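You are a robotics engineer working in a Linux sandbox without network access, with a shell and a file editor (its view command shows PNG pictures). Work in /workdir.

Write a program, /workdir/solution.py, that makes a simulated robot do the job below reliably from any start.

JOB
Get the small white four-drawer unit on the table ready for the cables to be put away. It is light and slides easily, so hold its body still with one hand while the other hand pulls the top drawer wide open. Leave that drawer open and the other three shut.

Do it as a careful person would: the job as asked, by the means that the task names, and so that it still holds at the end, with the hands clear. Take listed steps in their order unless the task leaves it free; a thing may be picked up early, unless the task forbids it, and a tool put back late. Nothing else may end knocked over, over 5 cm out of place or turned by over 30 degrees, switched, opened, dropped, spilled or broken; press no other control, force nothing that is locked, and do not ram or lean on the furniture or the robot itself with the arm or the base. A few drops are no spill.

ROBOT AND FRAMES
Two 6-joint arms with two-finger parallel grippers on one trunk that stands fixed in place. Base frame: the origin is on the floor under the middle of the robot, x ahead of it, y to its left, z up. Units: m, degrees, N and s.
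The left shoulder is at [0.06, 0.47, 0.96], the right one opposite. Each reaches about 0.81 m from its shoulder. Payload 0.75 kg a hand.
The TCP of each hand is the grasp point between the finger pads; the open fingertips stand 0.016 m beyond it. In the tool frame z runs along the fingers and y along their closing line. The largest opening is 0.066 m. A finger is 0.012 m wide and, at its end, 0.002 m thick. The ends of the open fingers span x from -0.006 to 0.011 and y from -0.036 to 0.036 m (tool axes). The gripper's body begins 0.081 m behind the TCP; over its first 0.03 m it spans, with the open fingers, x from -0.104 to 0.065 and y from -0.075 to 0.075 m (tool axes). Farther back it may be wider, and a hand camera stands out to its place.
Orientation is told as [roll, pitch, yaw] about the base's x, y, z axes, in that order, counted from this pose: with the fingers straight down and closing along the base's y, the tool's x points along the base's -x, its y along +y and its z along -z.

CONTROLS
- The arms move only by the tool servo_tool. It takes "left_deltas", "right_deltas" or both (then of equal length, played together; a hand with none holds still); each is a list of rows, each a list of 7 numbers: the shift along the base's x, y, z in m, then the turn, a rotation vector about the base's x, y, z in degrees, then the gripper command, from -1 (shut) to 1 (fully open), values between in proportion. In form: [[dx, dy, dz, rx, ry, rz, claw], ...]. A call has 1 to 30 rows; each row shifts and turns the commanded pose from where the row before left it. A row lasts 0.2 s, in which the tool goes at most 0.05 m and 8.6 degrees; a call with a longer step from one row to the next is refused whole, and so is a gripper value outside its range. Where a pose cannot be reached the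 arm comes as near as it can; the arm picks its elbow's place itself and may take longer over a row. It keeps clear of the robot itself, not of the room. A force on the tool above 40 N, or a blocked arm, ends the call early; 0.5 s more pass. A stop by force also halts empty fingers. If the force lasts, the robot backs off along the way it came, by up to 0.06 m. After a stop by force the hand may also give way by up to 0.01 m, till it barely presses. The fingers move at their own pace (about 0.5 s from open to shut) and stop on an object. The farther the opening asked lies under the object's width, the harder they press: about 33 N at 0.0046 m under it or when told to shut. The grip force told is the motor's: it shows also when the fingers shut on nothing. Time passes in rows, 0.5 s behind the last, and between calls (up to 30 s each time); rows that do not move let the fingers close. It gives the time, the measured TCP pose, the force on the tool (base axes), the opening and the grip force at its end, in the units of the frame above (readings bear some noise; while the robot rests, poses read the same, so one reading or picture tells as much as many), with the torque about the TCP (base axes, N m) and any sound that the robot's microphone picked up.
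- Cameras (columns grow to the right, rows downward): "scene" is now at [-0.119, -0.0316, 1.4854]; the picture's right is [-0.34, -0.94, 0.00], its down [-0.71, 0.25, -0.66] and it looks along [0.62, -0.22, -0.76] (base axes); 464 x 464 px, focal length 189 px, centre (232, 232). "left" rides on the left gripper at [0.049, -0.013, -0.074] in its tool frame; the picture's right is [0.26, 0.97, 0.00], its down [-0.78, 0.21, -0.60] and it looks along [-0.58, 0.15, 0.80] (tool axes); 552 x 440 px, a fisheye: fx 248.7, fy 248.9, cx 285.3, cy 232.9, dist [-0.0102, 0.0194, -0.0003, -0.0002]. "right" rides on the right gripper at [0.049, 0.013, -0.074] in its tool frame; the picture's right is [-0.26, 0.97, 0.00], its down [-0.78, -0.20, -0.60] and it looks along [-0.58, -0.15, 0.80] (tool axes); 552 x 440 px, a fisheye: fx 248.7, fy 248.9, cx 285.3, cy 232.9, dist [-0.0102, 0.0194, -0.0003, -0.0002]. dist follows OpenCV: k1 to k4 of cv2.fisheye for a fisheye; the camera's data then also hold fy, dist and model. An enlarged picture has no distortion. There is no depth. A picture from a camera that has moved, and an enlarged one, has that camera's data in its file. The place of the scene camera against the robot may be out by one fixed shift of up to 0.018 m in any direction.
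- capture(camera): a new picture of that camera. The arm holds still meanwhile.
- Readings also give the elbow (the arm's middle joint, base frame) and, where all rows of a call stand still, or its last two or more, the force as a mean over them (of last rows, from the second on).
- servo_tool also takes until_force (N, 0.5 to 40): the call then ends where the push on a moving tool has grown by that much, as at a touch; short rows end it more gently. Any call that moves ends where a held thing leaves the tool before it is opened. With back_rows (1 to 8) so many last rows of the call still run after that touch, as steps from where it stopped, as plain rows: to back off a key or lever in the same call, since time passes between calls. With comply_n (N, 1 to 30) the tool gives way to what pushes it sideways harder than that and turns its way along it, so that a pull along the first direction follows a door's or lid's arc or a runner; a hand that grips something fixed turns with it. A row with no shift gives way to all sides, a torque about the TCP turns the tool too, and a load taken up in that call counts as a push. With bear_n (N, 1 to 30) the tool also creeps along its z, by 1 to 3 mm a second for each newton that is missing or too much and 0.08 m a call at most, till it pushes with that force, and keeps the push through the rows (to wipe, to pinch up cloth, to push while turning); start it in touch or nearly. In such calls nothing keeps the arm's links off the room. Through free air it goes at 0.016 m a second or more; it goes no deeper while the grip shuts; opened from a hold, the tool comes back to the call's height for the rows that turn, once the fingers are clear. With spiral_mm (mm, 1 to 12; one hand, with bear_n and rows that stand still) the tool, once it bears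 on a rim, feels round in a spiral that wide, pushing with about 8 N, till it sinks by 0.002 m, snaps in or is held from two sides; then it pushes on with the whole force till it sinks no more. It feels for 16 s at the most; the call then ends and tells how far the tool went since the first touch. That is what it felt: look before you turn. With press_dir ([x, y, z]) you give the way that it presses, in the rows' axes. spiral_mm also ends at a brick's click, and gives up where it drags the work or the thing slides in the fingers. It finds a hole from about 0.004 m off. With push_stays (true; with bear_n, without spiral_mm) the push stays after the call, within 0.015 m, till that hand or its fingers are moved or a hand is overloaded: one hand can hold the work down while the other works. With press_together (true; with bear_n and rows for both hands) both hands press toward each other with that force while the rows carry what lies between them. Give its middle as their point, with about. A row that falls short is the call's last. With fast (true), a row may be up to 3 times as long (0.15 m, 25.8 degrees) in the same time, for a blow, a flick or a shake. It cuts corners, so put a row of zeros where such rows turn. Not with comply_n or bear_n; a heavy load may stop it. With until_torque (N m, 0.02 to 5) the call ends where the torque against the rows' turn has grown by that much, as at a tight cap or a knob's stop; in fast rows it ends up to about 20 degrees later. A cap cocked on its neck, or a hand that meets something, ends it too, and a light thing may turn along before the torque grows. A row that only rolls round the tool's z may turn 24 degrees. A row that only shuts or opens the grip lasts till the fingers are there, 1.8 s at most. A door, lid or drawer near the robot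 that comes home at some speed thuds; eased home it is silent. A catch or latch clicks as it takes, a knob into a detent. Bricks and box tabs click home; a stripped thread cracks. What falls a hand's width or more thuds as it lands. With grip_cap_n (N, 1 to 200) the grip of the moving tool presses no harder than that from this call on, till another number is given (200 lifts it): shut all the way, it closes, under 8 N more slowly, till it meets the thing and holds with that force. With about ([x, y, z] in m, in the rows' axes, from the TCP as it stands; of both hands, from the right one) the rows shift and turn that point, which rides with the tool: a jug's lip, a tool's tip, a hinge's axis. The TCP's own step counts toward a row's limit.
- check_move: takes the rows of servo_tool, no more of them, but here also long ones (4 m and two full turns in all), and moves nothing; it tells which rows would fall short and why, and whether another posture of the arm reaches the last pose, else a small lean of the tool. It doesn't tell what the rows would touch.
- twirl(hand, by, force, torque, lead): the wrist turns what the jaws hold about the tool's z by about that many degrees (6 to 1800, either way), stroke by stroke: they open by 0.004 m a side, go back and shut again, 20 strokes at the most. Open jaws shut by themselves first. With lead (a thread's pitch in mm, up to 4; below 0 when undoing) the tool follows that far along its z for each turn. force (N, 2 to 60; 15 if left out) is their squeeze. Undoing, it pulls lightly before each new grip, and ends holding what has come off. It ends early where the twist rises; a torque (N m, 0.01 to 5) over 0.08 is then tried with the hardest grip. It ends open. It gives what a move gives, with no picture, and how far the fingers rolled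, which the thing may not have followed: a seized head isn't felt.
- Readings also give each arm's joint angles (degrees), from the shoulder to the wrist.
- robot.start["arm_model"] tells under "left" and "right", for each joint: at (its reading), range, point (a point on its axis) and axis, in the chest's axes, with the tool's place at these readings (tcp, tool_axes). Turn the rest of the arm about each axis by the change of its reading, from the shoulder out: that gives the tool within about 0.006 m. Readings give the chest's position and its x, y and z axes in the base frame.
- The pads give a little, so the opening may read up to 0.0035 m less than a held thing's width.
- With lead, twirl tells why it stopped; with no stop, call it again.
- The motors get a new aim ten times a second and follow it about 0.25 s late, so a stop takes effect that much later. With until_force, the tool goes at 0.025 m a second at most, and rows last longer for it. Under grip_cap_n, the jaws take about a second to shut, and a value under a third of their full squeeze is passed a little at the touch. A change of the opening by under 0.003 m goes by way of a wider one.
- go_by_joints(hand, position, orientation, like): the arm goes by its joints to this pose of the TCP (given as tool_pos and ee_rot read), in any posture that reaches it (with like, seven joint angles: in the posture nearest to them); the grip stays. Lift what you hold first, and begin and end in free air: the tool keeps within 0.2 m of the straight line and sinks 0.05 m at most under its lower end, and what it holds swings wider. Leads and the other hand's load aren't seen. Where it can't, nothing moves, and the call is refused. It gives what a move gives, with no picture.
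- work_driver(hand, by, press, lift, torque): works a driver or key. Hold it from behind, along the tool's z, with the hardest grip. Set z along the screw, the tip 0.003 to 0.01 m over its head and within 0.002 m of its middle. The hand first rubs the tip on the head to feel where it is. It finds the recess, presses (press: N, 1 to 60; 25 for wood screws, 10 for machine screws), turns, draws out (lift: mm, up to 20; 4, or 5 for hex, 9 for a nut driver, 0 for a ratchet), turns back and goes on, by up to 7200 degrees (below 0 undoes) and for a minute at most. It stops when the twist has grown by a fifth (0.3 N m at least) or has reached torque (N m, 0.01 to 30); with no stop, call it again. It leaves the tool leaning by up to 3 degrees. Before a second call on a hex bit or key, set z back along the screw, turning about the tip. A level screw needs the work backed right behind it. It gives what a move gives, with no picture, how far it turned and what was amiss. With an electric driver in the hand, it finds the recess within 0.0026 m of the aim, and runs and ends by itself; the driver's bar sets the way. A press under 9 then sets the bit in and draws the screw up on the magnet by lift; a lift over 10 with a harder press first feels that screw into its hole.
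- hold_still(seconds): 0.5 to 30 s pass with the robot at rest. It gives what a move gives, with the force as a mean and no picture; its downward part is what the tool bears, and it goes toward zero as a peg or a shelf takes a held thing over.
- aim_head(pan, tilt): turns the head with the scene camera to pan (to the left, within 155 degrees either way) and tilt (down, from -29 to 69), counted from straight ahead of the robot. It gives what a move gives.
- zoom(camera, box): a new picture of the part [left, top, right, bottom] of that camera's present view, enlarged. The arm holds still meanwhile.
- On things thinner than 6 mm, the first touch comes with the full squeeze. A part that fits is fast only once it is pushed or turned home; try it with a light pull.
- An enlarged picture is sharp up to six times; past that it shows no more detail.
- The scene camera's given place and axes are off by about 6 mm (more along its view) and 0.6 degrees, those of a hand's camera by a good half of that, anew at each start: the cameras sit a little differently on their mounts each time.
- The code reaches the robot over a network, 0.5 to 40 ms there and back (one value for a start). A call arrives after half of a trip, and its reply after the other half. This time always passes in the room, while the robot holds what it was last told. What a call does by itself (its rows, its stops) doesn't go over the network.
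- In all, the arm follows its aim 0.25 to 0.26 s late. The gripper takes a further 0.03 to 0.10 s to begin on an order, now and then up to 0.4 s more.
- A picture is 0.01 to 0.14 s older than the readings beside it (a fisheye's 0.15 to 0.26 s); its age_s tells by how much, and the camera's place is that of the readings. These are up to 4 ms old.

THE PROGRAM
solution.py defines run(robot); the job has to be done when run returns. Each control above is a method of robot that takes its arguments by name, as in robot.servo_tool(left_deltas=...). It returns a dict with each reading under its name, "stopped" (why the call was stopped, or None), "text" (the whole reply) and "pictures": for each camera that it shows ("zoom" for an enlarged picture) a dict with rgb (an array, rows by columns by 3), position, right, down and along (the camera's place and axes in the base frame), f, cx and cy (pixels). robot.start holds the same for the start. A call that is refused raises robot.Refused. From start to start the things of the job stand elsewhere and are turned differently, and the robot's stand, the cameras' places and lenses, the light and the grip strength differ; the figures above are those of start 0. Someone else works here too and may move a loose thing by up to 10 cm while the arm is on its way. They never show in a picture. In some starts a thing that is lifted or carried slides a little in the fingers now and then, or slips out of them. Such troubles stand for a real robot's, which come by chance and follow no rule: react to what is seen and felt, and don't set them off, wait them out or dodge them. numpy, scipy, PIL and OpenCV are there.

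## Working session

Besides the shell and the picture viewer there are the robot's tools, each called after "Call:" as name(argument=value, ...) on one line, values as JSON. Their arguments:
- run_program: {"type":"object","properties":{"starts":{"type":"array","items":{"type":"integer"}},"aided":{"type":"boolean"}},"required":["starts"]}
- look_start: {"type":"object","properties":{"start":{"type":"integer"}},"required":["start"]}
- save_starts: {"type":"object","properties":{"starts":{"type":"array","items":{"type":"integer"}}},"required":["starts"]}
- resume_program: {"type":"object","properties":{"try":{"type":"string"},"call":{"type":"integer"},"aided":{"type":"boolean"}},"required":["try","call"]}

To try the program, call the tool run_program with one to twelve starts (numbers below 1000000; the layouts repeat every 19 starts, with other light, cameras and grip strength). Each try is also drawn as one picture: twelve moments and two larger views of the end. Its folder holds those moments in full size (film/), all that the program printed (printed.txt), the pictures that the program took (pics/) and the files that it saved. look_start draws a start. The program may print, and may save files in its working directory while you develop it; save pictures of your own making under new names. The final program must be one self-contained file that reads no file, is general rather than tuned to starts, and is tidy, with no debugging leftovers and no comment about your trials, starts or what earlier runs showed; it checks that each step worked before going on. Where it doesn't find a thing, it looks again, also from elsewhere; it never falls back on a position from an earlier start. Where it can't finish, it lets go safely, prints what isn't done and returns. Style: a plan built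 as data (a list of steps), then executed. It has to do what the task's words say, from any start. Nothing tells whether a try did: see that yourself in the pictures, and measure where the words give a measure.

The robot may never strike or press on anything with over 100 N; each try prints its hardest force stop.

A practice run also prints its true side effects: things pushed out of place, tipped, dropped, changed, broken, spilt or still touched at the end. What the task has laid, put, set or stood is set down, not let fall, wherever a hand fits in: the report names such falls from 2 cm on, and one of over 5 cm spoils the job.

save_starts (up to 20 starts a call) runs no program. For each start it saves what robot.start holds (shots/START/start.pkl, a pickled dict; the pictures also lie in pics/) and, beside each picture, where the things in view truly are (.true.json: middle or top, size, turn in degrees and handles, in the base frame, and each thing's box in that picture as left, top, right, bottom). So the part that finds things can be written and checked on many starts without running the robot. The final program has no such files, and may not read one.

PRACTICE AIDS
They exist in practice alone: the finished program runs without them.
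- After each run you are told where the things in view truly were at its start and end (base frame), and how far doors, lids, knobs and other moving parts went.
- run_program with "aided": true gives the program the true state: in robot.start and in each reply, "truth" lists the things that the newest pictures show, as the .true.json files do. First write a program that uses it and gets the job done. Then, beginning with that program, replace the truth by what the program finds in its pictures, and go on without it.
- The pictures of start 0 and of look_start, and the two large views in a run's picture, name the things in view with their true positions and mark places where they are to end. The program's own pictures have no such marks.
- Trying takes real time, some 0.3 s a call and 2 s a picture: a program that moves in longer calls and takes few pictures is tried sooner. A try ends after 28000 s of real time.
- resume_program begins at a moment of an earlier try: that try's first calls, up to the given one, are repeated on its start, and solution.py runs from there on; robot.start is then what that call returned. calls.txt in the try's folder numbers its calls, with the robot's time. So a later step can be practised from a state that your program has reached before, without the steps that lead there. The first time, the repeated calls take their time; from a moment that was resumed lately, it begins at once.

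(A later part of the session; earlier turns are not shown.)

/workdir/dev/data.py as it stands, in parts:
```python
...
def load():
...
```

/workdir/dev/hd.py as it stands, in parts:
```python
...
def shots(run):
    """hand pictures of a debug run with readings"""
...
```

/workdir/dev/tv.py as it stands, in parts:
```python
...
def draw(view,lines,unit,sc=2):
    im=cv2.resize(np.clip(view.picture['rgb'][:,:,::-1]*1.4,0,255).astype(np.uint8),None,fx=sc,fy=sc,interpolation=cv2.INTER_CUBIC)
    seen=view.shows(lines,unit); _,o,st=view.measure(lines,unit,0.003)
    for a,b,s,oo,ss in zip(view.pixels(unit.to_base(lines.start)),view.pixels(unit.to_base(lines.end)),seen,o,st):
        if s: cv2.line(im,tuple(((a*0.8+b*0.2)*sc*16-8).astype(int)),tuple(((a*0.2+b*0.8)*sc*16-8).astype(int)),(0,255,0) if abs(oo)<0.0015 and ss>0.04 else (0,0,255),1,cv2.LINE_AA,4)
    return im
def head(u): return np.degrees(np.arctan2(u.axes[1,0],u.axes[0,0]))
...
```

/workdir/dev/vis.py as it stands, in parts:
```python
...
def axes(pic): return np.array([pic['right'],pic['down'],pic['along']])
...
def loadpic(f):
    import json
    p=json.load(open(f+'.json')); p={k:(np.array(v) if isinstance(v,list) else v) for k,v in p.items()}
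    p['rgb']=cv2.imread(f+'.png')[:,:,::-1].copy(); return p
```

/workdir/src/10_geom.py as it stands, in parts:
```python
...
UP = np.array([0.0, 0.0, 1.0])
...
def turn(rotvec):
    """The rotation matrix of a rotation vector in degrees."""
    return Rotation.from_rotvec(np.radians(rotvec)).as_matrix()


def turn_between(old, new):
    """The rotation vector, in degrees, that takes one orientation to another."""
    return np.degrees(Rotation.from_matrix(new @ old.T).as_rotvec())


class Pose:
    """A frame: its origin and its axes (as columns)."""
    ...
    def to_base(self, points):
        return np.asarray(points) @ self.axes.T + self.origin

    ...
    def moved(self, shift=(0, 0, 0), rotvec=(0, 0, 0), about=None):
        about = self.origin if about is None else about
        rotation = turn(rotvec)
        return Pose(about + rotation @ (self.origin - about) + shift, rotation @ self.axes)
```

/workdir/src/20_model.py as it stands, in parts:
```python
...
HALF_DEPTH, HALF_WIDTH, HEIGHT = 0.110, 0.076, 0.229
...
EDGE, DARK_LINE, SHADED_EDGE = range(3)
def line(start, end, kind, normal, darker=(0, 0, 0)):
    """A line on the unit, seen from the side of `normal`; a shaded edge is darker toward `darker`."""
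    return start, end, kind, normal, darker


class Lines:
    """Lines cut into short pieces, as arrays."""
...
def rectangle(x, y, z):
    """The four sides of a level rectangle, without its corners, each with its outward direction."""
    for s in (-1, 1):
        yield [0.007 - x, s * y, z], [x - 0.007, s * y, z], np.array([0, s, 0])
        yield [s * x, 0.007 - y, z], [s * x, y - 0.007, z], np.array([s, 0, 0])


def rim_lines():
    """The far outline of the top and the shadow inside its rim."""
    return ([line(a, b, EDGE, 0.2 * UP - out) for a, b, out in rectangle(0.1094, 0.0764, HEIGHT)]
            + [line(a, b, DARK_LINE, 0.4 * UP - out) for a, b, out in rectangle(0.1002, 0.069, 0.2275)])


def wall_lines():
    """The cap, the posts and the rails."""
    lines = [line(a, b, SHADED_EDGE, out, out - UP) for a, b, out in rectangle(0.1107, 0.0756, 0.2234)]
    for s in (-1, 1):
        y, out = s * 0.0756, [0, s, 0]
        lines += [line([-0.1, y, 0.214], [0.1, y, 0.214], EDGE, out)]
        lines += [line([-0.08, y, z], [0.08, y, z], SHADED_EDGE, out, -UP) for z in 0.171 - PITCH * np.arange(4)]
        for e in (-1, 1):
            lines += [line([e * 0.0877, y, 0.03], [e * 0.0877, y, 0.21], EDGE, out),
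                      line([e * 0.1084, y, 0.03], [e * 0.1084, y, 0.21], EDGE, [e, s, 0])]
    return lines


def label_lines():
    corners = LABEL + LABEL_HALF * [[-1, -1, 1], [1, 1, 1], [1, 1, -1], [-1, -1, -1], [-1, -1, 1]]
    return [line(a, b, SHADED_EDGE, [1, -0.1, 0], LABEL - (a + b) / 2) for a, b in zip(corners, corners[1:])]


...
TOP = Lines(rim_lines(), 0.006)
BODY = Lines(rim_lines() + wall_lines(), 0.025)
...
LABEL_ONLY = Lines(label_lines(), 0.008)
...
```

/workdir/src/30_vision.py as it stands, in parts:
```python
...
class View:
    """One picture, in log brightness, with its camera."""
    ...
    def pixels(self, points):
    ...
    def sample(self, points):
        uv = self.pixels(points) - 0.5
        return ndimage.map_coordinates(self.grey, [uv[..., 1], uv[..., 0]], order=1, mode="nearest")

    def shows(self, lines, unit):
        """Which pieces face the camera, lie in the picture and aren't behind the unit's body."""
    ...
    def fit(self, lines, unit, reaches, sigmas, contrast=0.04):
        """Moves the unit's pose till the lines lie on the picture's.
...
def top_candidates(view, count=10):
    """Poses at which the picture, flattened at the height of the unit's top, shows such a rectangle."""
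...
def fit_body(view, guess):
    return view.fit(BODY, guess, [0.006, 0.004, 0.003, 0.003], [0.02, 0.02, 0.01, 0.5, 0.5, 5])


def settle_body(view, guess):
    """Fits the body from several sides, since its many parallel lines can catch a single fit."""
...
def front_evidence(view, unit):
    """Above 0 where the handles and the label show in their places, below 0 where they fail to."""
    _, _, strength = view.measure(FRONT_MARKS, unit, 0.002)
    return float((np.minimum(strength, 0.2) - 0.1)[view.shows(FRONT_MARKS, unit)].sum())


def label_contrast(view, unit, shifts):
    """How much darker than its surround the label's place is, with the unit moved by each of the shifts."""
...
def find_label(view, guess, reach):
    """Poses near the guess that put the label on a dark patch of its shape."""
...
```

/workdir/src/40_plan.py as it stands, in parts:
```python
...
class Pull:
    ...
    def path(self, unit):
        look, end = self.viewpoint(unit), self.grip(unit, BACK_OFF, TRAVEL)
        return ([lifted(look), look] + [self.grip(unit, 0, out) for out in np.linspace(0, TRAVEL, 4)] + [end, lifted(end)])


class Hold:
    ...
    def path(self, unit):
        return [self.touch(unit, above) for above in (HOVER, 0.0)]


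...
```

```bash
cd /workdir && cat > dev/t8.py <<'E'
import sys; sys.path.insert(0,'dev')
from hd import *
D=load(); F=pickle.load(open('dev/F.pkl','rb'))
ALL=Lines(rim_lines()+wall_lines()+label_lines(),.025)
ims=[]
for s in (2,3,5,11,15,18):
    v=View(D[s]['near']); u=Pose(*F[s]); im=draw(v,ALL,u,2); c=(v.pixels(u.to_base([.02,0,.15]))*2).astype(int)
    ims.append(cv2.getRectSubPix(im,(640,720),(float(c[0]),float(c[1]))))
cv2.imwrite('dev/m.png',np.vstack([np.hstack(ims[:3]),np.hstack(ims[3:])]))
E
python3 dev/t8.py
```

```text
(no output)
```

View /workdir/dev/m.png

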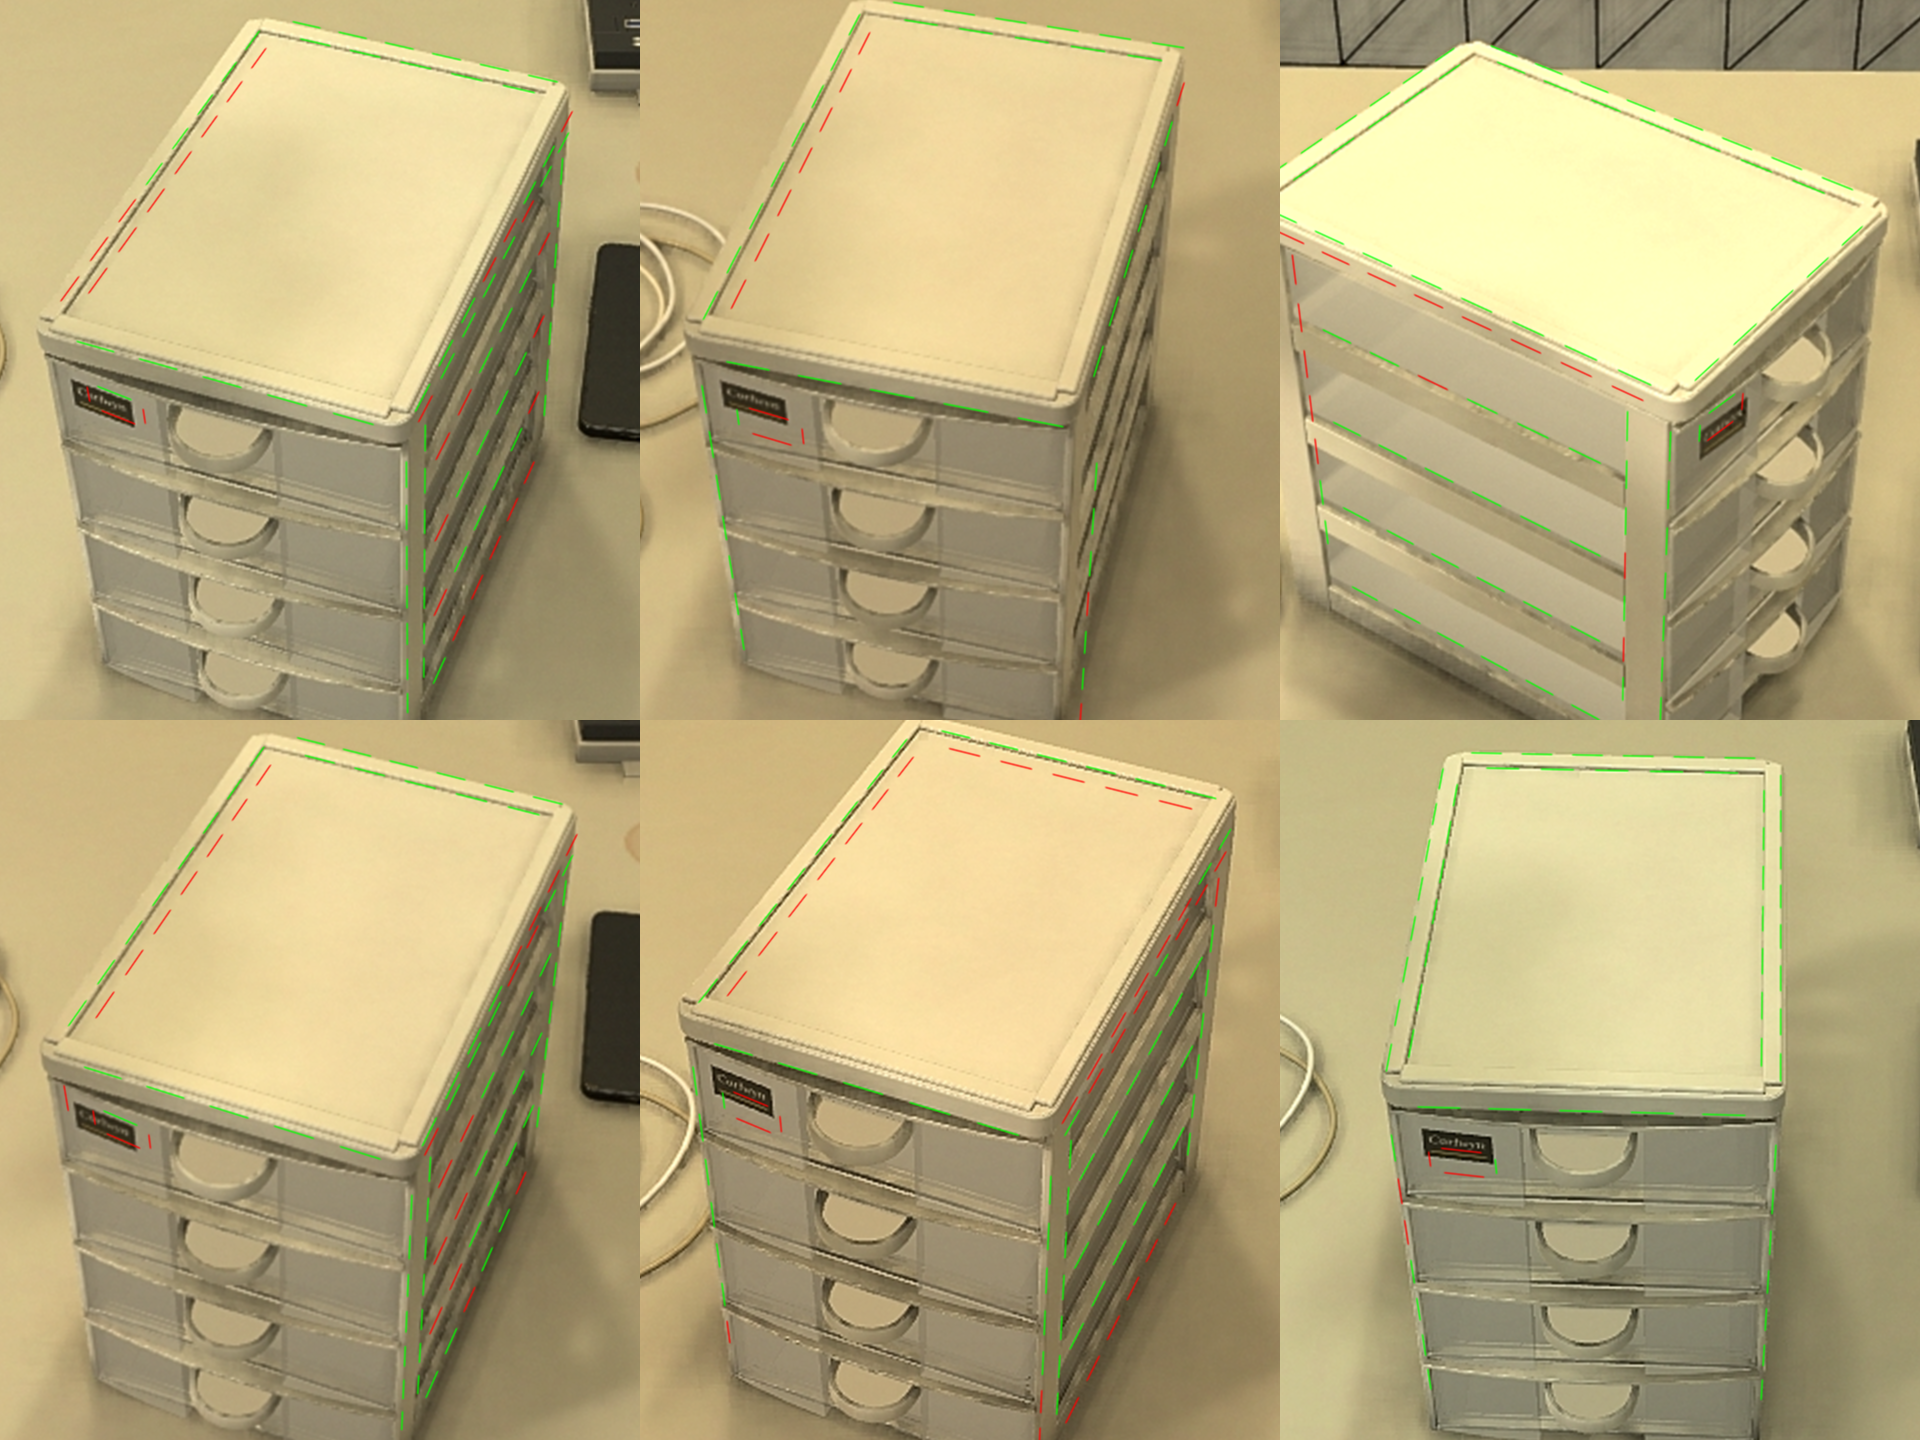

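```bash
cd /workdir && nproc && cat > dev/t9.py <<'E'
import sys,os; os.environ['OMP_NUM_THREADS']='1'; os.environ['OPENBLAS_NUM_THREADS']='1'; sys.path.insert(0,'dev')
from hd import *
from multiprocessing import Pool
np.set_printoptions(precision=1,suppress=True,linewidth=200)
D=load(); F=pickle.load(open('dev/F.pkl','rb'))
B2=Lines(rim_lines()+wall_lines()+[line([e*.1107,-.065,.2145],[e*.1107,.065,.2145],SHADED_EDGE,[e,0,0],-UP) for e in (-1,1)],.025)
st=np.linspace(-.003,.003,3); sh=np.stack(np.meshgrid([0],st,st),-1).reshape(-1,3)
def job(s):
    v=View(D[s]['near']); u=Pose(*F[s]); rng=np.random.default_rng(s); o=''
    for B in (BODY,B2):
        R=[v.fit(B,u.moved(rng.normal(0,.009,3),UP*rng.normal(0,1.5),u.to_base(UP*.2)),[0.006,0.004,0.003,0.003],[0.02,0.02,0.01,0.5,0.5,5]) for _ in range(60)]
        R.sort(key=lambda r:-r[1]); b,q=R[0]
        px=lambda a:v.pixels(a.to_base(TOP.middle)); near=[np.abs(px(r[0])-px(b)).max()<3 for r in R]
        other=max([r[1] for r,n in zip(R,near) if not n])
        o+=' | q %.2f n %2d other %.2f %s dyaw %.1f lab %.2f ev %.2f %.2f'%(q,sum(near),other,(b.origin-np.r_[D[s]['xy'],.75])*1e3,(head(b)-D[s]['dir']+180)%360-180,label_contrast(v,b,sh@b.axes.T).max(),front_evidence(v,b),front_evidence(v,b.moved(rotvec=b.axes[:,2]*180)))
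    return str(s)+o
with Pool() as p: print('\n'.join(p.map(job,list(D))))
E
time python3 dev/t9.py
```

```text
2
0 | q 0.97 n 15 other 0.79 [ 3.4 -3.4  0.9] dyaw -0.1 lab -0.03 ev -0.25 -1.69 | q 0.96 n 11 other 0.75 [ 3.3 -3.3  1.1] dyaw -0.1 lab -0.03 ev -0.25 -1.69
1 | q 0.90 n 24 other 0.70 [ -7.7 -12.4 -10.1] dyaw 0.3 lab 0.02 ev -0.18 -1.00 | q 0.90 n 18 other 0.70 [ -7.6 -12.9 -10.2] dyaw 0.1 lab 0.01 ev -0.17 -0.94
2 | q 0.73 n  2 other 0.71 [ 13.5 -10.3  -7.2] dyaw -1.9 lab -0.00 ev -1.75 0.00 | q 0.79 n  1 other 0.76 [  9.5  -6.6 -13.9] dyaw -0.6 lab 0.67 ev 1.49 0.00
3 | q 0.85 n  7 other 0.73 [-25.1  -6.9  11.3] dyaw -0.6 lab -0.02 ev -1.49 0.00 | q 0.76 n  2 other 0.75 [ 0.3  1.6 -5.7] dyaw -0.5 lab 0.72 ev 1.88 0.00
4 | q 0.88 n  6 other 0.78 [ 1.7 -9.3 -3.5] dyaw 0.4 lab -0.02 ev 0.00 -1.38 | q 0.87 n  5 other 0.74 [ 2.  -9.5 -3.8] dyaw 0.4 lab -0.02 ev 0.00 -1.27
5 | q 0.84 n  9 other 0.70 [ 24.5  -0.5 -11. ] dyaw -0.2 lab 0.11 ev -1.51 0.00 | q 0.85 n  9 other 0.84 [ 24.3  -0.6 -10.7] dyaw -0.2 lab 0.07 ev -1.71 0.00
6 | q 0.96 n  9 other 0.82 [ 5.1 10.2  4.4] dyaw -0.8 lab -0.02 ev -0.05 -1.77 | q 0.93 n 13 other 0.84 [ 5.  10.2  4.4] dyaw -0.8 lab -0.03 ev -0.04 -1.77
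7 | q 0.78 n 17 other 0.72 [-3.  26.2 -2. ] dyaw 0.8 lab 0.05 ev -0.27 -1.69 | q 0.77 n 10 other 0.75 [-3.  26.2 -2.1] dyaw 1.0 lab 0.06 ev -0.27 -1.70
8 | q 0.89 n 11 other 0.68 [10.3  8.3 -5.2] dyaw 0.8 lab 0.05 ev -0.06 -1.74 | q 0.90 n 13 other 0.68 [ 9.9  8.6 -4.8] dyaw 1.1 lab 0.03 ev -0.04 -1.75
9 | q 0.92 n 14 other 0.68 [ 1.4  8.3 10.8] dyaw -0.1 lab 0.03 ev -0.29 -1.47 | q 0.90 n 10 other 0.75 [ 1.5  8.1 10.7] dyaw -0.1 lab 0.03 ev -0.29 -1.48
10 | q 0.89 n 18 other 0.71 [-8.3 -8.4  3.3] dyaw 0.5 lab 0.00 ev -0.11 -0.66 | q 0.89 n 20 other 0.71 [-8.2 -8.6  3.1] dyaw 0.5 lab 0.00 ev -0.07 -0.66
11 | q 0.79 n  3 other 0.75 [ 19.6  -8.8 -15.9] dyaw -1.4 lab 0.37 ev -0.17 0.00 | q 0.80 n  4 other 0.77 [ 19.   -8.5 -15.4] dyaw -1.4 lab 0.36 ev -0.36 0.00
12 | q 0.90 n 19 other 0.71 [-17.6   1.5   4.2] dyaw 0.3 lab 0.06 ev -0.29 -1.84 | q 0.88 n 10 other 0.68 [-17.7   1.6   4.4] dyaw 0.3 lab 0.06 ev -0.29 -1.84
13 | q 0.82 n 12 other 0.78 [  8.   -1.9 -10.1] dyaw 0.3 lab 0.06 ev 1.51 -0.15 | q 0.82 n 13 other 0.68 [ 7.7 -2.4 -9.9] dyaw 0.2 lab 0.06 ev 1.49 -0.15
14 | q 0.79 n  9 other 0.71 [  4.3 -15.5  -5.5] dyaw 0.1 lab -0.00 ev 0.60 -0.93 | q 0.76 n 12 other 0.71 [  4.5 -15.4  -5.8] dyaw -0.0 lab -0.00 ev 0.55 -0.98
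15 | q 0.81 n  3 other 0.80 [-8.8 -0.5 -3.7] dyaw 0.1 lab 0.86 ev 2.30 0.00 | q 0.83 n  6 other 0.80 [-8.4 -0.7 -3.9] dyaw -0.0 lab 0.88 ev 2.30 0.00
16 | q 0.97 n 15 other 0.88 [-9.   8.2 -8.9] dyaw 0.0 lab 1.02 ev 2.04 0.00 | q 0.98 n 10 other 0.86 [-8.2  8.3 -9.5] dyaw 0.0 lab 1.05 ev 2.06 0.00
17 | q 0.93 n 12 other 0.78 [ 3.2 -7.4 -5.7] dyaw 0.9 lab 0.09 ev 1.16 -0.13 | q 0.94 n 14 other 0.75 [ 2.2 -7.3 -4.4] dyaw 0.6 lab 0.08 ev 1.40 -0.13
18 | q 0.98 n  3 other 0.97 [ 22.7 -10.3 -11.1] dyaw 0.5 lab 0.99 ev 2.13 0.00 | q 0.98 n  5 other 0.92 [ 23.6 -10.2 -11.8] dyaw 0.4 lab 0.93 ev 2.14 0.00
19 | q 0.95 n 19 other 0.80 [-9.2  8.5  3.3] dyaw -0.1 lab -0.01 ev -0.23 -1.79 | q 0.97 n 15 other 0.79 [-9.   8.6  3. ] dyaw -0.0 lab -0.02 ev -0.23 -1.79
27 | q 0.87 n 16 other 0.69 [-6.8  2.7  4.4] dyaw -0.1 lab 0.05 ev -0.17 -1.81 | q 0.88 n  8 other 0.66 [-6.7  2.8  4.4] dyaw -0.2 lab 0.05 ev -0.18 -1.81
real	3m26.977s
user	4m55.736s
sys	1m0.589s
```

```bash
cd /workdir && python3 - <<'E'
s=open('src/20_model.py').read()
old='''    lines = [line(a, b, SHADED_EDGE, out, out - UP) for a, b, out in rectangle(0.1107, 0.0756, 0.2234)]
'''
new=old+'''    lines += [line([e * 0.1107, -0.065, 0.2145], [e * 0.1107, 0.065, 0.2145], SHADED_EDGE, [e, 0, 0], -UP) for e in (-1, 1)]
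'''
assert old in s; open('src/20_model.py','w').write(s.replace(old,new))
E
cat > dev/t10.py <<'E'
import sys,os; os.environ['OMP_NUM_THREADS']='1'; os.environ['OPENBLAS_NUM_THREADS']='1'; sys.path.insert(0,'dev')
from hd import *
from multiprocessing import Pool
cv2.setNumThreads(1)
np.set_printoptions(precision=0,suppress=True,linewidth=200)
D=load()
items=[(str(s),D[s]['wide'],D[s]['near'],Pose([*D[s]['xy'],.75],turn(UP*D[s]['dir']))) for s in D]
for f in sorted(glob.glob('runs/01[01]*/log.pkl')):
    run=f.split('/')[1]; Z=sorted(glob.glob(f'runs/{run}/pics/*zoom.png')); items.append((run,loadpic(Z[0][:-4]),loadpic(Z[1][:-4]),shots(run)[0]['unit']))
def job(i):
    s,w,n,t=items[i]; v=View(w); u,q0=max((fit_body(v,g) for g in top_candidates(v)),key=lambda f:f[1])
    v=View(n); u,q=settle_body(v,u)
    if u.axes[:,0]@t.axes[:,0]<0: u=u.moved(rotvec=u.axes[:,2]*180)
    o='%-12s q %.2f %.2f %s %.1f'%(s,q0,q,(u.origin-t.origin)*1e3,turn_between(t.axes,u.axes)[2])
    for e in (u,u.moved(rotvec=u.axes[:,2]*180)):
        l=find_label(v,e,0.015) if v.shows(LABEL_ONLY,e).any() else []
        o+=' | ev %.2f lab %d'%(front_evidence(v,e),len(l))
        if l:
            b,qb=max((fit_body(v,x) for x in l),key=lambda f:f[1]); o+=' refit %.2f %s %.1f'%(qb,(b.origin-t.origin)*1e3,turn_between(t.axes,b.axes)[2])
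    return o
with Pool() as p: print('\n'.join(p.map(job,range(len(items)))))
E
time python3 dev/t10.py
```

```text
0            q 0.88 0.96 [ 4. -3.  1.] -0.1 | ev -0.25 lab 0 | ev -1.73 lab 0
1            q 0.42 0.90 [ -7. -13. -10.] 0.1 | ev -0.17 lab 0 | ev -0.93 lab 0
2            q 0.65 0.74 [-11.  -5.   1.] -0.4 | ev -1.19 lab 4 refit 0.81 [  9.  -6. -13.] -0.4 | ev 0.00 lab 0
3            q 0.72 0.81 [-21.  -5.   7.] -0.1 | ev -1.04 lab 5 refit 0.76 [-3.  2. -4.] -0.4 | ev 0.00 lab 0
4            q 0.79 0.87 [  2. -10.  -4.] 0.3 | ev 0.00 lab 0 | ev -1.25 lab 1 refit 0.37 [-12.  -7. -20.] -178.1
5            q 0.62 0.84 [22. -3. -8.] -0.4 | ev -0.67 lab 5 refit 0.82 [22. -3. -8.] -0.4 | ev 0.00 lab 0
6            q 0.86 0.93 [ 5. 10.  4.] -0.8 | ev -0.04 lab 0 | ev -1.77 lab 2 refit 0.66 [ 7. 11. 22.] 179.3
7            q 0.73 0.76 [-3. 26. -2.] 0.8 | ev -0.27 lab 0 | ev -1.69 lab 1 refit 0.44 [-4. 20. -4.] -179.8
8            q 0.84 0.89 [10.  9. -5.] 0.9 | ev -0.05 lab 0 | ev -1.77 lab 0
9            q 0.86 0.90 [ 1.  8. 11.] -0.1 | ev -0.29 lab 0 | ev -1.48 lab 0
10           q 0.80 0.90 [-8. -8.  3.] 0.5 | ev -0.11 lab 0 | ev -0.67 lab 0
11           q 0.54 0.79 [ 17.  -8. -14.] -1.3 | ev 0.05 lab 4 refit 0.80 [ 7. -5. -6.] -0.0 | ev 0.00 lab 0
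12           q 0.87 0.89 [-18.   2.   4.] 0.3 | ev -0.28 lab 0 | ev -1.84 lab 0
13           q 0.69 0.85 [  8.  -3. -10.] 0.2 | ev 1.65 lab 0 | ev -0.15 lab 0
14           q 0.72 0.79 [  4. -15.  -6.] -0.1 | ev 0.57 lab 0 | ev -0.99 lab 0
15           q 0.65 0.71 [-14.   0. -10.] -0.0 | ev 0.51 lab 4 refit 0.83 [-9. -1. -4.] 0.0 | ev 0.00 lab 0
16           q 0.70 0.97 [ -8.   9. -10.] 0.1 | ev 2.04 lab 4 refit 0.97 [ -8.   8. -10.] 0.1 | ev 0.00 lab 0
17           q 0.78 0.99 [  3. -10.  -5.] 0.3 | ev 0.65 lab 0 | ev -0.14 lab 0
18           q 0.71 0.97 [ 21. -10. -11.] 0.5 | ev 2.10 lab 4 refit 0.98 [ 22. -10. -12.] 0.4 | ev 0.00 lab 0
19           q 0.93 0.97 [-9.  8.  3.] -0.0 | ev -0.23 lab 0 | ev -1.79 lab 0
27           q 0.74 0.87 [-7.  3.  4.] -0.1 | ev -0.18 lab 0 | ev -1.80 lab 0
010_start1   q 0.70 0.87 [ -8. -14. -10.] 0.1 | ev -0.02 lab 0 | ev -0.84 lab 0
010_start13  q 0.63 0.83 [  9.  -2. -11.] 0.3 | ev 2.12 lab 0 | ev -0.17 lab 0
010_start16  q 0.68 0.92 [ -5.   9. -11.] 0.0 | ev 1.99 lab 4 refit 0.92 [ -6.   9. -10.] 0.0 | ev 0.00 lab 0
010_start3   q 0.72 0.82 [-23.  -4.   9.] -0.0 | ev -1.22 lab 5 refit 0.74 [-6.  3. -2.] -0.4 | ev 0.00 lab 0
010_start4   q 0.80 0.87 [ 2. -9. -4.] 0.3 | ev 0.00 lab 0 | ev -1.38 lab 0
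010_start7   q 0.73 0.79 [-3. 26. -2.] 0.7 | ev -0.29 lab 0 | ev -1.99 lab 1 refit 0.67 [ 15.  21. -19.] -179.6
011_start21  q 0.59 0.76 [  4. -24.  -8.] -2.1 | ev 0.15 lab 4 refit 0.78 [ -1. -21.  -4.] -0.8 | ev 0.00 lab 0
011_start22  q 0.58 0.98 [ 24. -12.   2.] -0.3 | ev 2.25 lab 5 refit 0.97 [ 30. -11.  -2.] -0.7 | ev 0.00 lab 0
011_start23  q 0.84 0.89 [-3.  6. -3.] 0.1 | ev 0.00 lab 0 | ev -1.55 lab 1 refit 0.41 [-21.   4.  -6.] 179.5
011_start24  q 0.63 0.84 [ 41.  18. -17.] 0.1 | ev -1.00 lab 6 refit 0.71 [18. 15. -3.] 0.4 | ev 0.00 lab 0
011_start25  q 0.86 0.92 [  0. -17.   7.] -0.9 | ev 0.08 lab 0 | ev -1.82 lab 1 refit 0.30 [ 5. -8. 26.] -177.0
011_start26  q 0.64 0.76 [ 8. -0. -8.] 0.1 | ev -0.27 lab 0 | ev -2.02 lab 1 refit 0.72 [12. -2. -2.] 179.7
011_start28  q 0.78 0.88 [ 10. -18.  -5.] -0.0 | ev -0.21 lab 0 | ev -1.54 lab 0
011_start32  q 0.68 0.81 [10. -4.  3.] 0.1 | ev 1.79 lab 0 | ev -0.17 lab 0
011_start35  q 0.58 0.98 [ -8.  -7. -11.] 0.8 | ev 1.74 lab 4 refit 0.98 [ -7.  -7. -11.] 0.7 | ev 0.00 lab 0
011_start36  q 0.88 0.96 [ 7.  5. -0.] -0.7 | ev 1.10 lab 0 | ev -0.28 lab 0
real	2m58.941s
user	4m58.715s
sys	0m21.800s
```

```bash
cd /workdir && python3 - <<'E'
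s=open('dev/t10.py').read()
a=s.index("    o='%-12s"); 
s=s[:a]+'''    return u.origin,u.axes,q
with Pool() as p: R=p.map(job,range(len(items)))
pickle.dump((items,R),open('dev/R.pkl','wb'))
'''
open('dev/t10.py','w').write(s)
E
python3 dev/t10.py; cat > dev/t11.py <<'E'
import sys; sys.path.insert(0,'dev')
from hd import *
items,R=pickle.load(open('dev/R.pkl','rb')); E=[]
st=np.linspace(-.015,.015,11); sh=np.stack(np.meshgrid([0],st,st),-1).reshape(-1,3)
for (s,w,n,t),(o,a,q) in zip(items,R):
    u=Pose(o,a); v=View(n); top=u.to_base(UP*HEIGHT); ray=top-v.camera.origin; ray/=ray[2]
    e=[np.linalg.norm((top-al*ray*(top[2]-.979)-t.origin)[:2])*1e3 for al in (0,.25,.5,.75,1)]; E.append(e)
    print('%-12s'%s,np.round(e),['%.2f'%label_contrast(v,x,sh@x.axes.T).max() if v.shows(LABEL_ONLY,x).any() else '-' for x in (u,u.moved(rotvec=u.axes[:,2]*180))])
print(np.mean(E,0),np.max(E,0))
E
python3 dev/t11.py
```

```text
0            [6. 6. 6. 6. 6.] ['-', '-']
1            [15. 17. 18. 20. 22.] ['-', '-']
2            [14. 13. 13. 13. 12.] ['0.73', '-']
3            [18. 16. 14. 13. 11.] ['0.76', '-']
4            [8. 8. 7. 7. 8.] ['-', '0.13']
5            [18. 15. 12. 10.  7.] ['0.43', '-']
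6            [ 8.  9. 10. 11. 12.] ['-', '0.14']
7            [24. 24. 24. 24. 24.] ['-', '0.10']
8            [15. 13. 12. 11. 11.] ['-', '-']
9            [ 6.  7. 10. 13. 16.] ['-', '-']
10           [12. 11. 11. 10. 10.] ['-', '-']
11           [15. 12.  9.  7.  7.] ['0.76', '-']
12           [17. 16. 15. 14. 13.] ['-', '-']
13           [10.  7.  4.  2.  1.] ['0.06', '-']
14           [16. 15. 15. 15. 16.] ['-', '-']
15           [13. 17. 20. 23. 26.] ['0.95', '-']
16           [12. 13. 15. 16. 18.] ['1.06', '-']
17           [6. 5. 5. 6. 6.] ['0.11', '-']
18           [22. 19. 16. 14. 11.] ['1.01', '-']
19           [11. 11. 10. 10.  9.] ['-', '-']
27           [8. 8. 7. 7. 6.] ['-', '-']
010_start1   [16. 17. 18. 20. 22.] ['-', '-']
010_start13  [11.  8.  6.  3.  1.] ['0.07', '-']
010_start16  [12. 13. 14. 16. 18.] ['1.02', '-']
010_start3   [19. 17. 15. 13. 11.] ['0.76', '-']
010_start4   [8. 8. 7. 7. 8.] ['-', '0.11']
010_start7   [23. 23. 24. 24. 24.] ['-', '0.10']
011_start21  [22. 22. 22. 22. 23.] ['0.78', '-']
011_start22  [22. 23. 23. 24. 24.] ['0.83', '-']
011_start23  [7. 7. 7. 8. 8.] ['-', '0.14']
011_start24  [43. 37. 32. 26. 21.] ['0.44', '-']
011_start25  [17. 17. 17. 17. 17.] ['-', '0.18']
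011_start26  [9. 6. 4. 2. 0.] ['-', '0.07']
011_start28  [19. 18. 17. 17. 16.] ['-', '-']
011_start32  [ 9. 10. 11. 11. 12.] ['0.06', '-']
011_start35  [ 9. 11. 14. 16. 19.] ['1.22', '-']
011_start36  [7. 7. 7. 7. 7.] ['0.12', '-']
[14. 14. 13. 13. 13.] [43. 37. 32. 26. 26.]
```

```bash
cd /workdir && cat > dev/t12.py <<'E'
import sys; sys.path.insert(0,'dev')
from hd import *
np.set_printoptions(precision=2,suppress=True,linewidth=200)
ys=np.linspace(-.06,.06,25); LIP=np.c_[.1135-.7*ys**2,ys,0*ys+.2125]
outs=np.arange(0.03,.17,.001)
def prof(v,u):
    pts=u.to_base(LIP+(outs[:,None,None,None]+np.array([-.008,0,.008])[:,None,None])*[1,0,0])
    g=v.sample(pts); return np.minimum(np.percentile(g[:,1]-g[:,0],30,axis=1),np.percentile(g[:,1]-g[:,2],30,axis=1))
items,R=pickle.load(open('dev/R.pkl','rb')); ims=[]
for (s,w,n,t),(o,a,q) in zip(items,R):
    u=Pose(o,a); v=View(n); p=prof(v,u); txt='%-12s shut max %.2f at %.3f'%(s,p.max(),outs[p.argmax()])
    if s.startswith('01'):
        Z=sorted(glob.glob(f'runs/{s}/pics/*zoom.png')); v=View(loadpic(Z[-1][:-4])); u,q=settle_body(v,u); p=prof(v,u); b=outs[p.argmax()]
        txt+=' | end q %.2f max %.2f at %.3f other %.2f'%(q,p.max(),b,p[np.abs(outs-b)>.012].max())
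        X,Y=np.meshgrid(np.arange(.08,.3,.0006),np.arange(-.09,.09,.0006)); g=v.sample(u.to_base(np.dstack([X,Y,0*X+.2125]))); ims.append(np.clip((g-np.median(g))*300+128,0,255).astype(np.uint8))
    print(txt)
cv2.imwrite('dev/m.png',np.vstack([np.hstack(ims[i:i+4]) for i in range(0,16,4)]))
E
python3 dev/t12.py
```

```text
0            shut max -0.00 at 0.110
1            shut max -0.00 at 0.077
2            shut max -0.00 at 0.147
3            shut max -0.00 at 0.104
4            shut max -0.00 at 0.035
5            shut max 0.00 at 0.079
6            shut max -0.00 at 0.131
7            shut max -0.00 at 0.045
8            shut max -0.00 at 0.137
9            shut max -0.01 at 0.136
10           shut max -0.00 at 0.097
11           shut max -0.00 at 0.115
12           shut max -0.00 at 0.047
13           shut max 0.00 at 0.044
14           shut max -0.00 at 0.089
15           shut max 0.00 at 0.084
16           shut max 0.02 at 0.032
17           shut max -0.00 at 0.125
18           shut max 0.05 at 0.039
19           shut max -0.00 at 0.044
27           shut max -0.01 at 0.139
010_start1   shut max -0.00 at 0.132 | end q 0.55 max 0.00 at 0.150 other -0.00
010_start13  shut max -0.00 at 0.042 | end q 0.32 max 0.00 at 0.151 other -0.00
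010_start16  shut max 0.03 at 0.036 | end q 0.29 max 0.00 at 0.060 other -0.00
010_start3   shut max 0.00 at 0.102 | end q 0.35 max -0.00 at 0.076 other -0.00
010_start4   shut max -0.00 at 0.030 | end q 0.59 max -0.00 at 0.031 other -0.00
010_start7   shut max -0.00 at 0.160 | end q 0.53 max 0.00 at 0.135 other 0.00
011_start21  shut max 0.01 at 0.031 | end q 0.71 max 0.07 at 0.147 other -0.00
011_start22  shut max 0.01 at 0.034 | end q 0.78 max 0.22 at 0.147 other 0.01
011_start23  shut max -0.00 at 0.032 | end q 0.88 max 0.41 at 0.141 other -0.00
011_start24  shut max 0.00 at 0.083 | end q 0.81 max 0.00 at 0.080 other -0.01
011_start25  shut max -0.00 at 0.111 | end q 0.89 max 0.20 at 0.138 other -0.00
011_start26  shut max -0.00 at 0.096 | end q 0.77 max 0.18 at 0.140 other -0.00
011_start28  shut max -0.01 at 0.083 | end q 0.79 max 0.40 at 0.140 other -0.01
011_start32  shut max -0.00 at 0.045 | end q 0.82 max 0.19 at 0.144 other 0.00
011_start35  shut max 0.04 at 0.036 | end q 0.78 max 0.24 at 0.146 other 0.09
011_start36  shut max -0.00 at 0.116 | end q 0.97 max 0.12 at 0.145 other 0.00
```

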